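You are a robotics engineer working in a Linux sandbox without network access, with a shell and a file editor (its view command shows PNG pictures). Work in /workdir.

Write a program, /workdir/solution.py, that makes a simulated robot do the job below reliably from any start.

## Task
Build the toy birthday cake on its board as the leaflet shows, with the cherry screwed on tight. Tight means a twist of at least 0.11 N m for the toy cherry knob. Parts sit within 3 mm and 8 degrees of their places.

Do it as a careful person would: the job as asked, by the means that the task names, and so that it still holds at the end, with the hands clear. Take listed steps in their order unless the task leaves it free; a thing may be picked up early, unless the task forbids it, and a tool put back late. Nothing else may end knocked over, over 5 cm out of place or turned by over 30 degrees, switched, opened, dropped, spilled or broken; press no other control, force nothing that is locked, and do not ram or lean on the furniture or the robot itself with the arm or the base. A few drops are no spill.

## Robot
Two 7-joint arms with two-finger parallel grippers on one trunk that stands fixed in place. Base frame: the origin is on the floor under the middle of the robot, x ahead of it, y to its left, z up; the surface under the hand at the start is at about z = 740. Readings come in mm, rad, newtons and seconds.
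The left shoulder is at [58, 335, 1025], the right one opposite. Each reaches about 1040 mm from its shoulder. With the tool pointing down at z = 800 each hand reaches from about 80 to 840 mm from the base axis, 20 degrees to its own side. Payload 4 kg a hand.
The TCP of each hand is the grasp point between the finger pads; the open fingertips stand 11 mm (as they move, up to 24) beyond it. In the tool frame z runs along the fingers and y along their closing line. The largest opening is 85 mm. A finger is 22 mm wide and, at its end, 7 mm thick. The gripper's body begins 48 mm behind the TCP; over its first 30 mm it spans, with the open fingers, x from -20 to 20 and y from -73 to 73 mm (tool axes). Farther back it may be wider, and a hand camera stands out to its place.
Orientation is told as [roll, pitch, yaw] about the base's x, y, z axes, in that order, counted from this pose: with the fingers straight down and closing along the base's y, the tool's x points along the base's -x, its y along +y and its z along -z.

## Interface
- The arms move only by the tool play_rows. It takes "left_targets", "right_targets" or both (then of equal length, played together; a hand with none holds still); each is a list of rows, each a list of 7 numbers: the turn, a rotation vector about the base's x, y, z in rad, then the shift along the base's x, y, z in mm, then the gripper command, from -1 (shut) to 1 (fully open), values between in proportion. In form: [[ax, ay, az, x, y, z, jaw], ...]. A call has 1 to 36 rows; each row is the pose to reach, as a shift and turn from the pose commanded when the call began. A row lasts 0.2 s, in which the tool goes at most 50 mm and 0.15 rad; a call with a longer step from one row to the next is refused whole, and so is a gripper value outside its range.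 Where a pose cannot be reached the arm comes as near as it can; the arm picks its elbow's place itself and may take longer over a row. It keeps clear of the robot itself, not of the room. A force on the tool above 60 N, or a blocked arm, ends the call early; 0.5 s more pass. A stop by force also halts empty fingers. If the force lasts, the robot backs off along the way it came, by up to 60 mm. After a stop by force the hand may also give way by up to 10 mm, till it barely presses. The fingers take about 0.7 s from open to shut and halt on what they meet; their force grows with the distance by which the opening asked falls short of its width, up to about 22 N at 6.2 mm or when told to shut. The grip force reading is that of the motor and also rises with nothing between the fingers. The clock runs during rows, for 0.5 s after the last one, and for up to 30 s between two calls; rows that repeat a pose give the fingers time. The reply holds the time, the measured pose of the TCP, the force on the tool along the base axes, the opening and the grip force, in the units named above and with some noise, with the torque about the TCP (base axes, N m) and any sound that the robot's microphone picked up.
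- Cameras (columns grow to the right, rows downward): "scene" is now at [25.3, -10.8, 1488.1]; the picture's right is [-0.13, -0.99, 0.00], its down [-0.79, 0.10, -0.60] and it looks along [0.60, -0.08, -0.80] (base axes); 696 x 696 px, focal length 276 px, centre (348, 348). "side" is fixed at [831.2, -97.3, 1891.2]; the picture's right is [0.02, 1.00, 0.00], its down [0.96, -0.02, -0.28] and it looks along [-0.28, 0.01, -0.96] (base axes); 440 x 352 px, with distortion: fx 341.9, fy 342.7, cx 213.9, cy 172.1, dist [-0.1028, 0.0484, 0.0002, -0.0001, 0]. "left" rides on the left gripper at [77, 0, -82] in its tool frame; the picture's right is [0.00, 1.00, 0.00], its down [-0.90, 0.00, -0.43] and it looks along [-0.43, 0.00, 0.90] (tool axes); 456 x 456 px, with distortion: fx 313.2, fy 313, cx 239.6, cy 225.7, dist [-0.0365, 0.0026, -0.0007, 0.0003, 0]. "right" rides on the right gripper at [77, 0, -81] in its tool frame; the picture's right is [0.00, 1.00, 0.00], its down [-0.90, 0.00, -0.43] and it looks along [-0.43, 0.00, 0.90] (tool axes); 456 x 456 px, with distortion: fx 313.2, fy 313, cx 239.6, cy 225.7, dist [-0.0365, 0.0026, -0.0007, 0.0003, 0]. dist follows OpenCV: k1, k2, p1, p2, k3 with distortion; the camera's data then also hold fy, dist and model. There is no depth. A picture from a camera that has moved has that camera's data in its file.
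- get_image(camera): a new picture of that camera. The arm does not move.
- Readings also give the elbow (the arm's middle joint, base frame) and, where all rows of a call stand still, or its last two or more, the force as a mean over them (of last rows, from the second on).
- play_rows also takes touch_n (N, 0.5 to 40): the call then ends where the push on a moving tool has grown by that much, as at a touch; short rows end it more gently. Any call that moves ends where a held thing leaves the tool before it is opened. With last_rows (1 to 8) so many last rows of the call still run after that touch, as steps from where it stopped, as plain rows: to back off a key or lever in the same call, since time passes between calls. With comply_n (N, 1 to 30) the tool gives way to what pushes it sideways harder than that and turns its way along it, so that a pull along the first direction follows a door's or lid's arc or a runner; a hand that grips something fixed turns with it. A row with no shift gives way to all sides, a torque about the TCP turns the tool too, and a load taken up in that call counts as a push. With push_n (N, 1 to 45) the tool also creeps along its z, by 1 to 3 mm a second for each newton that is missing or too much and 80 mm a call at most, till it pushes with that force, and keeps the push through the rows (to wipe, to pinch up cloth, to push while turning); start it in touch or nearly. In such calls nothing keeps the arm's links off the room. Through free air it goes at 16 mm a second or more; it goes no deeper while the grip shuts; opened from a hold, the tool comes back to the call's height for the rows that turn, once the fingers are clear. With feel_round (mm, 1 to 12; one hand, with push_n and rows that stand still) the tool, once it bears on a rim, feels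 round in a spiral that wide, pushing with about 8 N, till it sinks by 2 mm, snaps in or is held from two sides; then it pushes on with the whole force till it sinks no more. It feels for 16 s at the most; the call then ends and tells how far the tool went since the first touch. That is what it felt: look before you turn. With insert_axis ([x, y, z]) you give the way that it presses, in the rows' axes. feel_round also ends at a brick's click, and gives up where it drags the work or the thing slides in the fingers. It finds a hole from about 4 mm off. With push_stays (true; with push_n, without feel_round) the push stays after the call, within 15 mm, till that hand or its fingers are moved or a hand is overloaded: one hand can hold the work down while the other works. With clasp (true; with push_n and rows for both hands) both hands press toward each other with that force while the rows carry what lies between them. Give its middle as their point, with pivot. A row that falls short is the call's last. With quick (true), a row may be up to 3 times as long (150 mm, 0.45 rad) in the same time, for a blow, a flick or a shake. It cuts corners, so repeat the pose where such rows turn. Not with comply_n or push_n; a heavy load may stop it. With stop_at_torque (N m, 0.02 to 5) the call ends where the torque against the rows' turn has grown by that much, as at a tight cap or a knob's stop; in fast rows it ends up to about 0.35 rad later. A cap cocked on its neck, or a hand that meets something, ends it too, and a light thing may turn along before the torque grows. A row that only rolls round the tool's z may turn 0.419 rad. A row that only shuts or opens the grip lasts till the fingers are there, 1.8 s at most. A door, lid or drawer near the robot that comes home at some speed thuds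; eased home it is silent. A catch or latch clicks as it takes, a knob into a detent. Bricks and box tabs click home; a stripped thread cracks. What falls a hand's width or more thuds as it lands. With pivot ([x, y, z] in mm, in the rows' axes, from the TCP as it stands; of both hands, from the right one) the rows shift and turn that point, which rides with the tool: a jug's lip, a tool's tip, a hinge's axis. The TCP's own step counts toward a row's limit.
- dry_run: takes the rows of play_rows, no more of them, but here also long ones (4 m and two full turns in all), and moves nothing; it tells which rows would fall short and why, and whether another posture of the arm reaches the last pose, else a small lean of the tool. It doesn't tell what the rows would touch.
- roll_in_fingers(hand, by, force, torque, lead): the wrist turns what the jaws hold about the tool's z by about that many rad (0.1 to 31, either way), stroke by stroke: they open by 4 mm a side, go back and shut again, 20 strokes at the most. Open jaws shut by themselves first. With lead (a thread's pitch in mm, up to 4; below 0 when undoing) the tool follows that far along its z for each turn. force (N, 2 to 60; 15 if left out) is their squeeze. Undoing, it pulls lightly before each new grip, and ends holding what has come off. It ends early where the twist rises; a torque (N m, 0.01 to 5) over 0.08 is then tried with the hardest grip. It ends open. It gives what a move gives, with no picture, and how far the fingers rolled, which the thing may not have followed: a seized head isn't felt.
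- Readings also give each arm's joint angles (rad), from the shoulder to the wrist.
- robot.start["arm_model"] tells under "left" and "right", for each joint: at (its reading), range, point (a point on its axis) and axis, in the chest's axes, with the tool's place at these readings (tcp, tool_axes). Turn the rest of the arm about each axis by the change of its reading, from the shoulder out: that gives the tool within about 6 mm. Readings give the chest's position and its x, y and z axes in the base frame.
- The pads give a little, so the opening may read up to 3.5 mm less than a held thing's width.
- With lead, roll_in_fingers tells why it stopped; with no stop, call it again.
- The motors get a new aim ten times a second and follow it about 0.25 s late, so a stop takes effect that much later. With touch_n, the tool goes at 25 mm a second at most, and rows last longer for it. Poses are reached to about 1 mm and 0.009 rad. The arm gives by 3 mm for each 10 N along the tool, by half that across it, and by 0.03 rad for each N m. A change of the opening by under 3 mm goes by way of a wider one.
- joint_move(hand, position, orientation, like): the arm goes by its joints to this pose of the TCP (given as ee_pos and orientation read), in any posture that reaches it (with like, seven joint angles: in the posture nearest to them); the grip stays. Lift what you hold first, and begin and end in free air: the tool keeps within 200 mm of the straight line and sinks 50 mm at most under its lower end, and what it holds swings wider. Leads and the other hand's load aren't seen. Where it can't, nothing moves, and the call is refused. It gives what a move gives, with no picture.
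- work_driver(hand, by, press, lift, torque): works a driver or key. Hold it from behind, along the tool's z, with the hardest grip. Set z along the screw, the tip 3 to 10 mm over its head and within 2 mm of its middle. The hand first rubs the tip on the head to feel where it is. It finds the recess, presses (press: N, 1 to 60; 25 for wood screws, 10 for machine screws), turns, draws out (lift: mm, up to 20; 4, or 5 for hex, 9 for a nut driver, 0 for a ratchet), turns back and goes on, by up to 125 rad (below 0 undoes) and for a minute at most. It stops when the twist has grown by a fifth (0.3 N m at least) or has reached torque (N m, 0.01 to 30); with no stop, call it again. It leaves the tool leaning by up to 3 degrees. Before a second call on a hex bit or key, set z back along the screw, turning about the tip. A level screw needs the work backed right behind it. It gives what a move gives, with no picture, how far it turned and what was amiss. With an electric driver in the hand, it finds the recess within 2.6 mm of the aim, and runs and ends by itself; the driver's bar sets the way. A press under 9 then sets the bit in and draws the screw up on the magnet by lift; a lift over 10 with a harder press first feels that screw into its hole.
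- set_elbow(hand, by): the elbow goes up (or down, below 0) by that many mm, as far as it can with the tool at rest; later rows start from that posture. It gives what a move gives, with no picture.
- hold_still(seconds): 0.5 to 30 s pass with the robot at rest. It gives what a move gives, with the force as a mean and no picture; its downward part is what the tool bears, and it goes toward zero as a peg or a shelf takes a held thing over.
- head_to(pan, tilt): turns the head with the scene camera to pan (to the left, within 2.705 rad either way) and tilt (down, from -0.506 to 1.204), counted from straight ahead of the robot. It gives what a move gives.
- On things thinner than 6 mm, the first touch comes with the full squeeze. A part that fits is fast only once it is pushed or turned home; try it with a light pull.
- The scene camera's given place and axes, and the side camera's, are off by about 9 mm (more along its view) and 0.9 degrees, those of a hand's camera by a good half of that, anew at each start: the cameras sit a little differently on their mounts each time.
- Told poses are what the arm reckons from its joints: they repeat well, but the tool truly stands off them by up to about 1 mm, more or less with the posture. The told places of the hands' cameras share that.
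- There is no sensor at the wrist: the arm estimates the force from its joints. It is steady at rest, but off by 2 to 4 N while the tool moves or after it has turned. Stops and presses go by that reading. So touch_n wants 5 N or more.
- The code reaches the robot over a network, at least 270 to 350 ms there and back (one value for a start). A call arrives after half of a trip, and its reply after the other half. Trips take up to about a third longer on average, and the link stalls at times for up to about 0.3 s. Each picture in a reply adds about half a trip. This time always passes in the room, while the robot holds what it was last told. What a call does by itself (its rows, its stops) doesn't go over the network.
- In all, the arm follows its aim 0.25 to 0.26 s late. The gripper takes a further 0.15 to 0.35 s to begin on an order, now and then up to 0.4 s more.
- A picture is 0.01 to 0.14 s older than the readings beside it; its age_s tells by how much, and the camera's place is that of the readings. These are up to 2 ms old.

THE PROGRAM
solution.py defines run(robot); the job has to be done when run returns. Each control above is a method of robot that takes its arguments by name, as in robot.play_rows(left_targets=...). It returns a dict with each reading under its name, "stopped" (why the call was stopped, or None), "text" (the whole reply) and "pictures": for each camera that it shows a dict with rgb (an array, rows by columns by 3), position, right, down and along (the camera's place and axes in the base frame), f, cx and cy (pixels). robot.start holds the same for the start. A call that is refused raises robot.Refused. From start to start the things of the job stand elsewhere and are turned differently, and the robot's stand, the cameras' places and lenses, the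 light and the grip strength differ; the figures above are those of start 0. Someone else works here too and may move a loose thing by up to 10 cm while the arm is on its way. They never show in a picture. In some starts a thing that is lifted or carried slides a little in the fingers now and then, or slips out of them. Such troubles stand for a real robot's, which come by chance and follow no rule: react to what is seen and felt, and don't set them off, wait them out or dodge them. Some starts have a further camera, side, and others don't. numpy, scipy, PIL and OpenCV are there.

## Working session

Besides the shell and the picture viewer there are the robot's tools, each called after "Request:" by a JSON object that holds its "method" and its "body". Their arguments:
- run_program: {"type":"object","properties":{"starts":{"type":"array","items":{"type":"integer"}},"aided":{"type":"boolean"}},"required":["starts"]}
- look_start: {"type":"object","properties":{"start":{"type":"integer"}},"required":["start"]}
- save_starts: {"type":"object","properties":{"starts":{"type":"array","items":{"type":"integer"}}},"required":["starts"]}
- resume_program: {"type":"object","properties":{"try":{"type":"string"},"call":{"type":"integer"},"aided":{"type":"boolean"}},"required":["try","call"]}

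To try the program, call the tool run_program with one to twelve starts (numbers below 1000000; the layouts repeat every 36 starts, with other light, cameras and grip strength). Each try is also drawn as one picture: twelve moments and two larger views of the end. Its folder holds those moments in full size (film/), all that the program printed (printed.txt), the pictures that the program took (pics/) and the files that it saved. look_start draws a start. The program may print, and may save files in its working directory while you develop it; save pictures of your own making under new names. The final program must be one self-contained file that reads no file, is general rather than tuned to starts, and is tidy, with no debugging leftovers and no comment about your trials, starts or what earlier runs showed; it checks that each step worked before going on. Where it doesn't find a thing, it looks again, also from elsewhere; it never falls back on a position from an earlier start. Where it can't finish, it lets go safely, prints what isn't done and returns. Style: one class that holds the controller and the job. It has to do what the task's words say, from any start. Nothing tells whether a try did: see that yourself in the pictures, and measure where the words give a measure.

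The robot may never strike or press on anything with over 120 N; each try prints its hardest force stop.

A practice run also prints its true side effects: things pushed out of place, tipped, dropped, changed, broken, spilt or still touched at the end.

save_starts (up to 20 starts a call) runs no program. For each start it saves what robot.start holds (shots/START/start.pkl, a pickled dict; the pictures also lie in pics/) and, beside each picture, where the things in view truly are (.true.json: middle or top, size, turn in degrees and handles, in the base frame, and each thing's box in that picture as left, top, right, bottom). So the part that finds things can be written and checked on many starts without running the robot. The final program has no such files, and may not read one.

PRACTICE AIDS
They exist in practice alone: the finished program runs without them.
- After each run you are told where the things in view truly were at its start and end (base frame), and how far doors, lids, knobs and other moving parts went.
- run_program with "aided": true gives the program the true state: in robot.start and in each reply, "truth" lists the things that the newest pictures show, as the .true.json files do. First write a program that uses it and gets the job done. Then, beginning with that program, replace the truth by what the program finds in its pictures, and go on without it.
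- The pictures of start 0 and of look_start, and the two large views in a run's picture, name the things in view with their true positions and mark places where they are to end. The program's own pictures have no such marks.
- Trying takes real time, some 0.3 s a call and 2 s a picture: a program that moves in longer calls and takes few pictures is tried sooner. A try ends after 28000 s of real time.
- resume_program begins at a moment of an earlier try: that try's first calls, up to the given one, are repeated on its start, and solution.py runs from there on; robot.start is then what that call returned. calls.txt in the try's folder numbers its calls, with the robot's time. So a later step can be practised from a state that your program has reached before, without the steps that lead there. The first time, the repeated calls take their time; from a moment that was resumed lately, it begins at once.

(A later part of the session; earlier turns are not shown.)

```bash
cd /workdir && ls && cat ev.sh && cat build.sh && ./ev.sh 013
```

```text
ba.py
ba2.py
ba3.py
ba4.py
base.py
build.sh
cs.py
dbg.py
dev.py
ed.py
ev.sh
exp1.py
exp2.py
exp3.py
exphead.py
geo.py
grid.py
mont.py
pics
refine.py
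runs
shots
solution.py
src
start0
summ.py
t.py
t1.py
t2.py
t3.py
tcal.py
tdet.py
v
#!/bin/bash
# notable events of runs
for d in runs/$1*; do echo "## $d $(tail -1 $d/printed.txt | cut -c1-60)"; awk '/^=====/{p=$2" "$NF; next} /SNAG|SLIPPED|LOST|DROPPED|MISSED|RELAY|heard|astray False|NONE|out of reach|NOTE|force stop/{ if(p){print " "p; p=""}; l=$0; sub(/^ +\. /,"  ",l); sub(/ e \[.*f [0-9.]+/,"",l); print substr(l,1,150)}' $d/log.txt | awk '/SNAG/{s=s" "$2; next} {if(s){print "  SNAG"s; s=""}; print} END{if(s)print "  SNAG"s}'; done
#!/bin/bash
cd /workdir
if [ "$1" = final ]; then cat src/*.py | grep -v '# dbg$' > solution.py; else cat src/*.py dbg.py > solution.py; fi
python3 -c "import solution" && wc -l solution.py
## runs/013_start1 The cake is built and the cherry is tight.
 chocolate 214.8
  SNAG 9.9
 pink 344.1
  plan 8.5 (direct inf) ('right', 0) 22 [ 818.5 -286.5  739.6] pick 0.5 ('RELAY', array([380. ,  90. , 739.5]))
  hold p35 0.75 [ 1.2 -0.2 -0. ] -0.6 0.88 [ 1.4 -0.3  0.2] 0.3 SLIPPED
  NOTE board sought
  NOTE board 0.6032287230954794 [670.5  -0.5 739.6] 30.048376987932517
 icing 651.1
  hold p56 0.57 [ 0.6  0.3 -0.1] 0.1 0.75 [ 0.7  0.  -2.8] -2.9 SLIPPED
 cherry 695.7
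  hold p59 0.66 [ 0.9 -0.1  0.1] 0.0 0.86 [ 0.9 -0.1  1.4] -2.0 SLIPPED
 berry 1026.3
  SNAG 12.0
 berry 1070.3
  hold p70 0.55 [ 0.1 -0.1  0. ] 0.0 0.82 [ 1.  -0.   2.5] 4.7 SLIPPED
  SNAG 14.5 16.3 7.4 4.9 4.3 4.9 4.9 4.6 16.3 16.3 15.0 12.7 7.6 5.8 4.5 4.8 4.9 4.7 4.6 4.3 4.8 4.8 4.7 4.9 4.6 4.8 4.7 4.6 4.9
  hold p73 0.46 [ 0. -0. -0.] -0.0 0.65 [ 0.1  0.1 -5.6] -10.2 SLIPPED
  MISSED
  LOST berry [463.1  86.3 739. ]
  plan 10.7 (direct inf) ('left', 0) 105 [452.7  67.2 753.6] pick 0.0 ('RELAY', array([473.7, -27. , 753.6]))
  hold p78 0.61 [ 0.8 -0.1  0.1] 0.0 0.83 [-0.5 -0.2  1.3] -11.4 SLIPPED
  hold p80 0.47 [-0.5  0.1  0. ] 0.0 0.75 [ 0.3  0.2 -7. ] 8.2 SLIPPED
 candle 1397.6
  SNAG 12.6
## runs/013_start22 Not done: cherry, berry, berry, berry, candle, candle, candl
 chocolate 130.0
  LOST chocolate slice [642.1 312.  740.1]
 chocolate 243.4
  hold p27 0.73 [ 0.2  0.1 -0.5] -0.2 0.82 [ 1.   0.1 -1.3] 0.6 SLIPPED
 pink 329.6
  358.6 r 23 [ 575.6 -127.1  880.3] >> heard: thud >> stopped in row 12 (right hand): the held thing left the tool; the commanded pose is now the meas
  DROPPED
  LOST pink slice [483.4  80.  845.7]
  hold p36 0.33 [-0.2  0.1  0. ] 0.1 0.84 [-0.1 -0.1 -6.9] 0.6 SLIPPED
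 pink 406.5
  plan 9.7 (direct 40.9) ('left', 3) 0 [ 441.2 -111.   740.1] pick 1.5 ('RELAY', array([380. , -10. , 740.3]))
  hold p41 0.34 [-0.4 -0.2  0.1] 0.1 0.79 [-0.3 -0.3 -4.9] -0.4 SLIPPED
  SNAG 9.9 10.4 10.6 11.8
 jam 609.0
  hold p50 0.56 [ 0.4 -0.1 -0.1] 0.2 0.78 [ 3.8 -0.2 -4.2] -2.6 SLIPPED
 cherry 764.0
  plan 6.7 (direct inf) ('right', 0) -15 [ 838.9 -387.7  740.2] pick 0.3 ('RELAY', array([390. ,  80. , 740.3]))
  hold p62 0.69 [ 0.4 -0.1 -0. ] 0.0 0.85 [ 0.9 -0.2 -2. ] 1.8 SLIPPED
  855.2 r 21 [ 619.  -101.2  896.2] >> right hand out of reach, approached as far as the arm can: row 6 (row 6: joint 7 at its end (1 is at
## runs/013_start3 The cake is built and the cherry is tight.
 chocolate 128.5
  hold p18 0.62 [-0.7  0.  -0.2] 0.2 0.83 [-0.3  0.2 -1.6] 0.7 SLIPPED
  SNAG 7.5 7.5
 chocolate 240.8
  hold p24 0.60 [-0.5 -0.1 -0.2] -0.6 0.84 [-0.5  0.3 -2.9] -1.5 SLIPPED
  NOTE board sought
  NOTE board 0.8146155046923839 [618.3  50.4 740. ] 29.690979796910515
 pink 302.4
  hold p30 0.81 [-0.7  0.1 -0.5] 0.7 0.91 [-0.5  0.1 -1.3] 0.9 SLIPPED
 pink 340.5
  NOTE board sought
  NOTE board 0.5431244606433451 [619.3  49.3 739.7] 29.98609784979354
## runs/013_start4 Not done: berry, berry, candle, candle, candle
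 chocolate 208.1
  SNAG 10.0 9.6 10.4
 pink 274.8
  hold p27 0.56 [-0.9 -0.1 -0.1] -0.2 0.88 [ 0.1 -0.2 -2.8] 0.2 SLIPPED
 pink 350.0
  hold p33 0.81 [-0.8 -0.  -0.6] 0.5 0.89 [-0.4 -0.1 -1.3] 0.5 SLIPPED
 berry 972.8
  SNAG 10.3
  DROPPED
  LOST berry [573.1  75.7 812.6]
  found berry NONE
  found berry NONE
  found berry NONE
  found berry NONE
  found berry NONE
## runs/013_start5 Not done: pink slice, pink slice, pink slice, core, sponge d
 chocolate 126.9
  NOTE board sought
  NOTE board 0.8596521593862686 [619.8 -49.4 740. ] 37.19228469276487
  SNAG 11.5 11.3 11.3 11.4 11.3 11.4 11.3 10.2 9.6 9.4 11.4 11.4 11.2 11.3 11.3 11.3 11.2 11.1 10.4 9.4 9.3 10.2 11.4 11.3 11.4 11.2 11.1 11.1 11.3 9.7 9.5 11.3
 chocolate 445.4
  SNAG 9.7
 chocolate 496.1
  SNAG 11.5 11.2 11.3 11.0 11.1 10.8 10.7 10.7 10.8 10.5 9.9
  hold p30 0.60 [ 0.3  0.2 -0. ] 0.1 0.80 [ 0.4 -0.   0.5] 4.4 SLIPPED
  SNAG 11.5 11.4 11.4 11.5 11.4 11.2 10.3 9.2
 pink 679.5
  SNAG 32.3 32.5 31.3 23.8 19.8 20.3 21.3 19.3 19.2 19.7 19.9
  hold p34 0.24 [-0.5  0.1  0. ] 0.0 0.88 [-4.2 -0.3  3.4] -33.7 SLIPPED
  hold p37 0.79 [ 0.1  0.1 -0.6] 0.8 0.92 [ 0.5  0.1 -1.4] 1.2 SLIPPED
  SNAG 33.7 30.8 27.0 25.7 20.3 21.4 19.1 19.3 20.2 17.4 17.3
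  hold p38 0.31 [ 0.   0.  -0.1] -0.0 0.46 [ 0.4  0.2 -2.5] 20.0 SLIPPED
  hold p39 0.40 [-0.  -0.1  0.1] -0.1 0.80 [2.6 0.  9. ] 20.7 SLIPPED
  SNAG 34.2 19.7 21.4 19.4 19.4 17.8 17.5 16.4 16.5 16.9 16.2
  hold p43 0.27 [ 0.1 -0.1 -0. ] 0.0 0.45 [-0.7  0.1 14.8] 4.4 SLIPPED
  SNAG 33.4 32.7 32.3 32.4 33.3 32.7 31.0 30.8 29.8 30.1 29.8
  hold p44 0.43 [-0.1 -0.   0.1] -0.2 0.56 [ 0.7  0.1 13.4] -5.0 SLIPPED
  SNAG 44.3 45.2 44.2 43.1 43.9 43.3 42.8 42.8 43.6 43.0 43.5
  hold p45 0.49 [-0.1  0.1 -0.1] 0.0 0.57 [-0.1 -0.1  1.6] 30.2 SLIPPED
  MISSED
  LOST pink slice [372.6 -21.  759.5]
  SNAG 32.1 30.9 27.6 21.6 22.0 20.7 18.3 19.1 18.0 20.5 19.8
  hold p51 0.32 [-0.1  0.  -0. ] 0.1 0.53 [-0.1 -0.2  2.6] 30.4 SLIPPED
  hold p52 0.53 [-0.3  0.1 -0.1] 0.3 0.72 [1.5 0.  5.6] 4.8 SLIPPED
  SNAG 34.2 22.6 24.8 22.9 26.4 25.0 27.1 25.4 21.6 21.8 21.0
  hold p53 0.32 [-0.5 -0.1  0. ] -0.0 0.54 [-0.2  0.  -2. ] 30.1 SLIPPED
  hold p54 0.60 [-0.1  0.1 -0. ] 0.1 0.98 [ 5.7  0.3 -1.5] 10.6 SLIPPED
## runs/013_start6 The cake is built and the cherry is tight.
 chocolate 127.1
  NOTE board sought
  NOTE board 0.881725542336206 [620.   49.5 739.6] 30.30086964782956
  SNAG 8.4 10.0
 chocolate 253.4
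  SNAG 8.2
 pink 362.1
  SNAG 10.2 9.8
```

```bash
cd /workdir && cat src/a_geo.py src/c_plan.py
```

```text
"""Builds the toy birthday cake on its board, in the leaflet's order.

Lengths are in mm and angles in rad. A pose is a 4 x 4 matrix in the base frame. A part's own
frame has its origin at the foot of its axis (of its hole, for a slice) and its z upward.
"""
from itertools import product
from operator import itemgetter
from types import SimpleNamespace as Record

import cv2
import numpy as np
from numpy.linalg import inv, norm
from scipy import ndimage
from scipy.optimize import linear_sum_assignment
from scipy.spatial import cKDTree
from scipy.spatial.transform import Rotation
from scipy.special import expit

DEG = np.pi / 180
UP = np.array([0.0, 0.0, 1.0])
first = itemgetter(0)


# ---------------------------------------------------------------- poses

def unit(v):
    return v / np.maximum(norm(v, axis=-1, keepdims=True), 1e-12)


def wrap(angle, period=2 * np.pi):
    return (angle + period / 2) % period - period / 2


def pose(shift=(0, 0, 0), turn=(0, 0, 0)):
    T = np.eye(4)
    T[:3, :3] = cv2.Rodrigues(np.array(turn, float))[0]
    T[:3, 3] = shift
    return T


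def spin(yaw, shift=(0, 0, 0)):
    return pose(shift, (0, 0, yaw))


def nudged(T, shift=(0, 0, 0), turn=(0, 0, 0), about=None):
    """T turned about a point (its origin if none is given) and shifted, in base axes."""
    about = T[:3, 3] if about is None else about
    return pose(about + shift, turn) @ pose(-about) @ T


def raised(T, height):
    return nudged(T, height * UP)


def apply(T, points):
    return np.asarray(points) @ T[:3, :3].T + T[:3, 3]


def turn_between(A, B):
    return Rotation.from_matrix(B[:3, :3] @ A[:3, :3].T).as_rotvec()


def yaw_of(T):
    return np.arctan2(T[1, 0] - T[0, 1], T[0, 0] + T[1, 1])


def lean_of(T):
    return np.arccos(np.clip(T[2, 2], -1, 1))


def apart(A, B):
    """The level distance between two poses."""
    return norm(A[:2, 3] - B[:2, 3])


# ---------------------------------------------------------------- shapes

def circle(radius, z, count=32, at=(0, 0)):
    a = np.arange(count) * 2 * np.pi / count
    return np.c_[at[0] + radius * np.cos(a), at[1] + radius * np.sin(a), np.full(count, z)]


def solid(rings, creases=()):
    """A convex body through a stack of rings, with points along its edges.

    The rings named in creases show as edges even inside the silhouette.
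    """
    def flat(*arrays):
        return np.concatenate([a.reshape(-1, 3) for a in arrays])

    corners = np.array(rings, float)
    following = np.roll(corners, -1, 1)
    sides = unit(np.cross(following[1:] - corners[:-1], corners[1:] - following[:-1]))
    lid = np.broadcast_to(UP, corners[:1].shape)
    faces = np.concatenate([-lid if len(sides) else lid, sides, lid])
    crease = np.zeros(corners.shape[:2], bool)
    crease[list(creases)] = True
    first = flat(corners, corners[:-1])
    along = flat(following, corners[1:]) - first
    counts = np.maximum(1, np.round(norm(along, axis=1) / 2)).astype(int)
    edge = np.repeat(np.arange(len(first)), counts)
    share = (np.arange(len(edge)) - (np.cumsum(counts) - counts)[edge] + 0.5) / counts[edge]
    normals = flat(sides, -UP, UP)
    return Record(
        corners=flat(corners), points=first[edge] + share[:, None] * along[edge],
        steps=(along / counts[:, None])[edge], normals=normals, opaque=len(sides) > 0,
        offsets=(normals * flat(corners[:-1], corners[0, 0], corners[-1, 0])).sum(1),
        faces=np.stack([flat(faces[:-1], sides), flat(faces[1:], np.roll(sides, 1, 1))])[:, edge],
        crease=np.r_[crease.ravel(), np.zeros(sides.size // 3, bool)][edge])


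def lathe(profile, creases=(), count=32, at=(0, 0)):
    return solid([circle(radius, z, count, at) for radius, z in profile], creases)


def rim(radius, z, count=24):
    """A circle on an upper face, such as the mouth of a hole."""
    return lathe([(radius, z)], [0], count)


PEG_CIRCLE = 53.0
BOARD_TOP = 30.0
BOARD_RADIUS = 115.0
TIER = 36.0
PIN = 14.0
STUD_TOP = 106.0
THREAD, PITCH = 6.8, 1.2
TIGHT = 0.11
RACK_FLOOR, RACK_TOP = 6.0, 22.0
SLOTS = [spin(k * 60 * DEG) @ pose((PEG_CIRCLE, 0, BOARD_TOP)) for k in range(6)]


def slice_shape(T):
    arc = np.linspace(-29.4, 29.4, 13) * DEG
    plan = np.r_[[[26.6, 14.4], [26.6, -14.4]], 76.3 * np.c_[np.cos(arc), np.sin(arc)]]
    rings = [apply(T, np.c_[plan - [PEG_CIRCLE, 0], np.full(len(plan), z)]) for z in (0, TIER)]
    return [solid(rings, [1]), solid([apply(T, circle(5, TIER, 24))], [0])]


def disc_shape(height):
    return [lathe([(27, 0), (28, 1), (28, height - 1.5), (26.5, height)], count=60), rim(8, height)]


def pad_shape(inner, outer, tip):
    return solid([[[-w, inner, z], [w, inner, z], [w, outer, z], [-w, outer, z]]
                  for w, z in ((11, tip - 34), (11, tip - 4.6), (9.65, tip - 1.35), (6.4, tip))])


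CORE = [solid([apply(spin(30 * DEG), circle(28.9, z, 6)) for z in (0, TIER)], [1]),
        lathe([(7, TIER), (7, 92), (5, 94)], count=24),
        lathe([(4, 94), (4, 104.7), (2.7, STUD_TOP)], count=20)]
CHERRY = [lathe([(10, 0), (13.1, 5), (14.9, 12), (13.6, 19), (9.9, 24), (6, 25)], count=40),
          lathe([(1.3, 25), (1.3, 32)], count=8)]
BERRY = [lathe([(9.3, PIN), (11, 15.2), (11.1, 21), (10.8, 25.5), (9.9, 29.2), (7.4, 36.2), (1.9, 41.9)]),
         lathe([(2.4, 0.8), (3.9, 2.2), (3.9, PIN)], count=16)]
CANDLE = [lathe([(6.5, PIN), (6.5, 56)], count=24),
          lathe([(2, 56), (4.5, 61.6), (0.5, 74.5)], count=16)]
PLATE = [lathe([(BOARD_RADIUS, 14.3), (BOARD_RADIUS, 26.5), (111, 30.3)], [2], 120),
         rim(77.55, 33, 120), rim(87.25, 33.4, 120)]
PEGS = [lathe([(3.9, BOARD_TOP), (3.9, 40.3), (2.4, 41.8)], count=16, at=slot[:2, 3])
        for slot in SLOTS]


def kind(shape, colour, grips, step, entry, rests=(), most_tilt=61):
    """What is known of a sort of part.

    step: the turn after which it is alike again (0 if round); entry: how far it slides home;
    rests: the poses in which it can lie on the table, besides upright.
    """
    corners = np.concatenate([s.corners for s in shape])
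    rests = [np.eye(4)] + [raised(T, -apply(T, corners)[:, 2].min()) for T in rests]
    return Record(shape=shape, colour=colour, grips=grips, step=step * DEG, entry=entry, rests=rests,
                  most_tilt=most_tilt * DEG, cloud=cloud_of(shape), height=corners[:, 2].max(),
                  radius=norm(corners[:, :2], axis=1).max(),
                  middle=np.array([0, 0, np.mean(shape[0].corners[[0, -1], 2])]))


def grip(width, height, cost=0.0, line=None, at=(0, 0), places=True):
    """A way to hold a part, in the part's frame.

    height: of the fingertips; line: the direction in which they close (any, if none is given);
    at: the point between them; places: whether the part can be set into the cake so.
    """
    return Record(width=width, height=height, cost=cost, line=line, at=at, places=places)


def fallen(degrees):
    return pose(turn=(0, degrees * DEG, 0))


def cloud_of(shape, spacing=5.0):
    """Points spread over a shape, for telling how near the hand comes to it."""
    points = np.concatenate([s.corners for s in shape] + [s.points for s in shape] + [np.zeros((1, 3))])
    return points[np.unique(np.round(points / spacing), axis=0, return_index=True)[1]]


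BOARD_CLOUD = cloud_of(PLATE + PEGS + [rim(100, BOARD_TOP), rim(BOARD_RADIUS, 5)])
SLICE = slice_shape(np.eye(4))
SLICE_GRIPS = [grip(50, 14, 0, 0, (-1.55, 0)), grip(50, 21, 0.5, 0, (-1.55, 0)),
               grip(65, 12, 1.5, 120 * DEG, (-2.8, -9.35), False),
               grip(65, 12, 1.5, 60 * DEG, (-2.8, 9.35), False)]
SLICE_RESTS = [pose(turn=(-side * 90 * DEG, 0, 0)) @ spin(-side * 30 * DEG) for side in (1, -1)]
KINDS = {
    "chocolate slice": kind(SLICE, "brown", SLICE_GRIPS, 360, 12, SLICE_RESTS),
    "pink slice": kind(SLICE, "pink", SLICE_GRIPS, 360, TIER, SLICE_RESTS),
    "core": kind(CORE, "white", [grip(14, 62)], 60, TIER, [fallen(90)]),
    "sponge disc": kind(disc_shape(14), "yellow", [grip(56, 3), grip(56, 6, 0.5)], 0, 70),
    "jam disc": kind(disc_shape(9), "red", [grip(56, 1.5)], 0, 56),
    "cream disc": kind(disc_shape(9), "white", [grip(56, 1.5)], 0, 47),
    "icing disc": kind(disc_shape(12), "pink", [grip(56, 2)], 0, 24),
    "cherry": kind(CHERRY, "red", [grip(30, 3)], 0, 8, most_tilt=1),
    "berry": kind(BERRY, "red", [grip(22, 16)], 0, PIN, [fallen(100)]),
    "candle": kind(CANDLE, "blue", [grip(13, 32), grip(13, 42, 0.5)], 0, PIN, [fallen(90)]),
}


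# ---------------------------------------------------------------- the arms and hands

SIDE = {"left": 1, "right": -1}
DOWNWARD = np.diag([-1.0, 1.0, -1.0, 1.0])
UPPER_ARM, FOREARM, WRIST_TO_TCP = 420.8, 314.3, 309.5
REACH = 727.0
WORK_X, WORK_Y = (240, 1000), 700
FULL_GAP = 85.2
ROUND_PART, LET_GO = 14.0, 9.0
# Offsets across and along the closing line at which a part that snags is tried in turn.
FEELING = [(0, 0), (1.3, 0), (-1.3, 0), (0, 1.3), (0, -1.3), (2.8, 0), (-2.8, 0), (4.4, 0), (-4.4, 0)]
MOUNT = pose((77, 0, -81.8), (0, -0.4447, 0)) @ spin(90 * DEG)


def tool_pose(position, yaw, tilt=0.0):
    """The tool pointing down, then leant about its closing line (above 0: the camera sinks)."""
    return spin(yaw, position) @ pose(turn=(0, -tilt, 0)) @ DOWNWARD


PARKED = {hand: tool_pose((330, 450 * side, 1050), np.pi) for hand, side in SIDE.items()}
# The views of the left half of the table: x and y looked at, the tool's yaw and tilt, the distance.
SCAN = [(730, 300, 70, 5, 400), (480, 100, 130, -15, 400), (750, 170, 180, -25, 410),
        (740, 430, 200, -25, 410), (480, 380, 200, -10, 410)]


def viewpoint(target, distance, yaw, tilt):
    """The tool pose at which its camera looks at the target from that far."""
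    T = tool_pose((0, 0, 0), yaw, tilt)
    return nudged(T, target - apply(T @ MOUNT, (0, 0, distance)))


def wrist_of(hand, T):
    """From the shoulder to the wrist."""
    return T[:3, 3] - WRIST_TO_TCP * T[:3, 2] - (60, 330 * SIDE[hand], 1025)


def bearing(hand, point):
    return np.arctan2(point[1] - 330 * SIDE[hand], point[0] - 60)


def posture(hand, T):
    """The joint angles, nearly, that give this tool pose with the elbow straight up."""
    wrist = wrist_of(hand, T)
    length, swing = norm(wrist), np.arctan2(wrist[1], wrist[0])
    bend = (length ** 2 - UPPER_ARM ** 2 - FOREARM ** 2) / (2 * UPPER_ARM * FOREARM)
    elbow = np.arccos(np.clip(bend, -1, 1))
    lift = np.arccos(wrist[2] / length) - np.arctan2(FOREARM * np.sin(elbow),
                                                     UPPER_ARM + FOREARM * np.cos(elbow))
    M = pose(turn=(0, -lift - elbow, 0)) @ spin(-swing) @ T
    side = SIDE[hand]
    return np.array([-side * swing, lift, 0, elbow, side * np.arctan2(M[1, 2], M[0, 2]),
                     lean_of(M), side * np.arctan2(-M[2, 1], M[2, 0])])


def strain(hand, T):
    """0 for an easy pose, rising toward the arm's limits, and infinite beyond them."""
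    q = posture(hand, T)
    used = np.array([(norm(wrist_of(hand, T)) - REACH) / 40, (q[3] - 2.4) / 0.2,
                     (abs(q[4]) - 1.5) / 0.5, (0.25 - q[5]) / 0.25, (q[5] - 1.95) / 0.2,
                     (abs(q[6]) - 2.9) / 0.3]) + 1
    return np.inf if used.max() > 1 else float((np.maximum(used, 0) ** 2).sum())


def within_reach(hand, T):
    """T, drawn level toward the shoulder as far as the arm's length asks."""
    wrist = wrist_of(hand, T)
    excess = norm(wrist[:2]) - np.sqrt(max(REACH ** 2 - wrist[2] ** 2, 0)) + 0.01
    return nudged(T, -max(excess, 0) * unit(wrist * (1, 1, 0)))


def fingertip(gap):
    """How far the fingertips stand beyond the TCP at this opening."""
    return np.interp(gap, (0, 21, 42, 53, 64, 75, FULL_GAP), (24.4, 24.4, 22.5, 20.7, 18.3, 15.1, 11.35))


def pads(gap):
    half, tip = gap / 2 + 0.2, fingertip(gap)
    return [pad_shape(half, half + 6.65, tip), pad_shape(-half - 6.65, -half, tip)]


def hand_boxes(gap):
    """Boxes round the hand's y > 0 half, from the pad back to the wrist and the cameras."""
    y, tip = gap / 2, fingertip(gap)
    return np.array([
        [(-11, y, tip - 38), (11, y + 7, tip)],
        [(-8, y + 6, tip - 32), (8, y + 16, tip - 5)],
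        [(-20, y + 1, tip - 42), (20, y + 24, tip - 29)],
        [(-20, min(y, 25), tip - 62), (20, min(y + 45, 75), tip - 40)],
        [(-20, 0, -100), (20, 75, -48)],
        [(-45, 0, -330), (45, 45, -78)],
        [(20, 0, -125), (100, 24, -66)],
        [(20, 0, -210), (85, 50, -135)]], float)


def finger_shapes(gap):
    """The corners of what a hand camera sees of its own hand."""
    boxes = hand_boxes(gap)[:5]
    boxes[2:, :, 0] *= np.array([0.7, 0.85, 1])[:, None]
    boxes[4, 1, 2] -= 7
    return [Record(corners=np.array(list(product(*box.T))) * (1, side, 1))
            for box in boxes for side in (1, -1)]


def hand_clearance(T, gap, points):
    """The least distance from the hand to the points; below 0 where one is inside it."""
    local = apply(inv(T), points)
    local[:, 1] = abs(local[:, 1])
    local = local[(local[:, 0] > -70) & (local[:, 0] < 125) & (local[:, 1] < 100) & (local[:, 2] < 50)]
    if not len(local):
        return 25.0
    boxes = hand_boxes(gap)
    beyond = np.maximum(boxes[:, None, 0] - local, local - boxes[:, None, 1])
    return min(25.0, (norm(np.maximum(beyond, 0), axis=2) + np.minimum(beyond.max(2), 0)).min())


def hand_bottom(T, gap):
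    """The height of the hand's lowest point behind the fingers."""
    corners = [c for low, high in hand_boxes(gap)[2:] for c in product(*zip(low, high))]
    return apply(T, np.r_[corners, np.multiply(corners, (1, -1, 1))])[:, 2].min()




# ---------------------------------------------------------------- the room

def clutter_of(views, table, known, candles):
    """Points on whatever else stands on the table, and the spots where the table is bare.

    Such things are taken to rise from their near edge as steeply as the leaflet does.
    """
    xs, ys = np.arange(350, 1100, 10), np.arange(-750, 751, 10)
    cells = np.stack(np.meshgrid(xs, ys, [table], indexing="ij"), -1)[:, :, 0]
    bare, covered = np.zeros((2, len(xs), len(ys)), bool)
    for view in views:
        pixels = project(view, cells)
        other = ~view.colours["table"]
        bare |= in_sight(view, pixels) & ~read(grown(other, 3), pixels)
        covered |= in_sight(view, pixels) & read(other & ~grown(covered_by(view, known), 6), pixels)
    covered = ndimage.binary_opening(covered & ~bare, np.ones((3, 3)))
    run = np.zeros(covered.shape)
    for k in range(1, len(xs)):
        run[k] = (run[k - 1] + 10) * (covered[k] | ((run[k - 1] > 60) & ~bare[k]))
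    heights = np.minimum(260, 1.75 * run)
    for T in candles:
        rack = norm(cells[..., :2] - T[:2, 3], axis=2) < 75
        heights[rack] = RACK_TOP * (heights[rack] > 0)
    lowest = ndimage.minimum_filter(heights, 3)
    points = [cells[(heights >= z) & (lowest < z + 10)] + z * UP for z in range(10, 261, 10)]
    return np.concatenate(points), cells[bare]


def near(points, spot, reach):
    return points[(abs(points[:, :2] - spot[:2]) < reach).all(1)]


# ---------------------------------------------------------------- paths and grasps

def glide(hand, A, B, step, turn=0.13):
    """Poses from A to B in steps of at most so much, turning the way that the wrist allows."""
    leans = [unit(np.cross(T[:3, 2], UP)) * lean_of(T @ DOWNWARD) for T in (A, B)]
    yaws = [yaw_of(pose(turn=-lean) @ T @ DOWNWARD) for lean, T in zip(leans, (A, B))]
    joints = posture(hand, B) - posture(hand, A)
    swing = -SIDE[hand] * (joints[0] + joints[6] + joints[4] * np.cos(posture(hand, B)[5]))
    swing += wrap(yaws[1] - yaws[0] - swing)
    shift, lean = (B - A)[:3, 3], leans[1] - leans[0]
    count = int(max(norm(shift) / step, np.hypot(swing, 1.3 * norm(lean)) / turn)) + 1
    return [pose(A[:3, 3] + s * shift, leans[0] + s * lean) @ spin(yaws[0] + s * swing) @ DOWNWARD
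            for s in np.arange(1, count + 1) / count]


def steps_between(A, B):
    """Poses after A and up to B, no farther apart than a row allows."""
    shift, turn = (B - A)[:3, 3], turn_between(A, B)
    count = int(max(norm(shift) / 42, norm(turn) / 0.145)) + 1
    return [nudged(A, shift * k / count, turn * k / count) for k in range(1, count + 1)]


def approach_of(T):
    """The way out of a grasp: upward, but within the plane of the pads."""
    return unit(UP - T[2, 1] * T[:3, 1])


def effort(hand, T, gap, lift, obstacles):
    """What speaks against working at a tool pose: the arm's strain, its lean and want of room."""
    cost = strain(hand, T)
    if cost < np.inf:
        cost = (cost + strain(hand, raised(T, lift))) / 2 + (lean_of(T @ DOWNWARD) / (35 * DEG)) ** 2
    if cost < np.inf:
        floor = min(hand_bottom(T, gap), pad_bottom(T, gap)) - 1
        room = hand_clearance(T, gap, obstacles[obstacles[:, 2] > floor])
        cost += (max(9 - room, 0) / 4) ** 2 + 30 * (room < 0)
    return cost


def pad_bottom(T, gap):
    corners = [(x, y, fingertip(gap) - 4.6) for x in (-6.4, 6.4) for y in (-gap / 2 - 7, gap / 2 + 7)]
    return apply(T, corners)[:, 2].min() - 4.6


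def grasps(kind, T, table, obstacles, placing):
    """The ways in which either hand can hold a part that has this pose, each with its cost."""
    obstacles, ways = near(obstacles, T[:3, 3], 230), []
    for (number, grip), tilt in product(enumerate(kind.grips), np.arange(-105, 106, 7.5) * DEG):
        if placing and not (grip.places and abs(tilt) < kind.most_tilt):
            continue
        yaws = np.arange(24) * 15 * DEG if grip.line is None else grip.line + np.array([90, 270]) * DEG
        middle = (*grip.at, grip.height + 6.4 * (abs(np.cos(tilt)) + abs(np.sin(tilt))) + 4.6)
        gap = grip.width + (LET_GO if placing else ROUND_PART)
        for yaw in yaws:
            tool = T @ tool_pose(middle, yaw, tilt) @ pose((0, 0, 11 - fingertip(grip.width)))
            if tool[2, 2] > -0.45 or abs(tool[2, 1]) > (0.2 if grip.line is None else 0.55):
                continue
            tool = nudged(tool, approach_of(tool) * max(table + 1.5 - pad_bottom(tool, grip.width), 0))
            for hand in SIDE:
                cost = effort(hand, tool, gap, kind.entry + 20 if placing else 50, obstacles)
                if cost < np.inf and hand_bottom(tool, gap) > table + 4:
                    alike = round(yaw / DEG) % round(kind.step / DEG or 1)
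                    ways.append(Record(hand=hand, grip=grip, tool=tool, key=(hand, number, tilt, alike),
                                       cost=cost + grip.cost + 5 * abs(tool[2, 1]),
                                       roll=posture(hand, tool)[6]))
    return ways


def cheapest(takings, settings):
    """(cost, taking) of the best pair of grasps that hold the part in the same way."""
    by_key = {}
    for setting in settings:
        by_key.setdefault(setting.key, []).append(setting)
    return min(((a.cost + b.cost + 0.15 * abs(a.roll - b.roll), a)
                for a in takings for b in by_key.get(a.key, ())), key=first, default=(np.inf, None))


def leaflet():
    """The parts in the leaflet's order, each with its seat on the board and the part it goes onto."""
    parts = []

    def add(name, seat, host=None):
        parts.append(Record(name=name, kind=KINDS[name], seat=seat, host=host,
                            pose=None, last_seen=None, placed=False))
        return parts[-1]

    chocolate = [add("chocolate slice", slot) for slot in SLOTS[0::2]]
    pink = [add("pink slice", slot) for slot in SLOTS[1::2]]
    core, level = add("core", pose(BOARD_TOP * UP)), BOARD_TOP + TIER
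    for name in ("sponge disc", "jam disc", "cream disc", "sponge disc", "icing disc", "cherry"):
        level += add(name, pose(level * UP), core).kind.height
    for name, hosts in (("berry", chocolate), ("candle", pink)):
        for host in hosts:
            add(name, raised(host.seat, TIER - PIN), host)
    return parts
```

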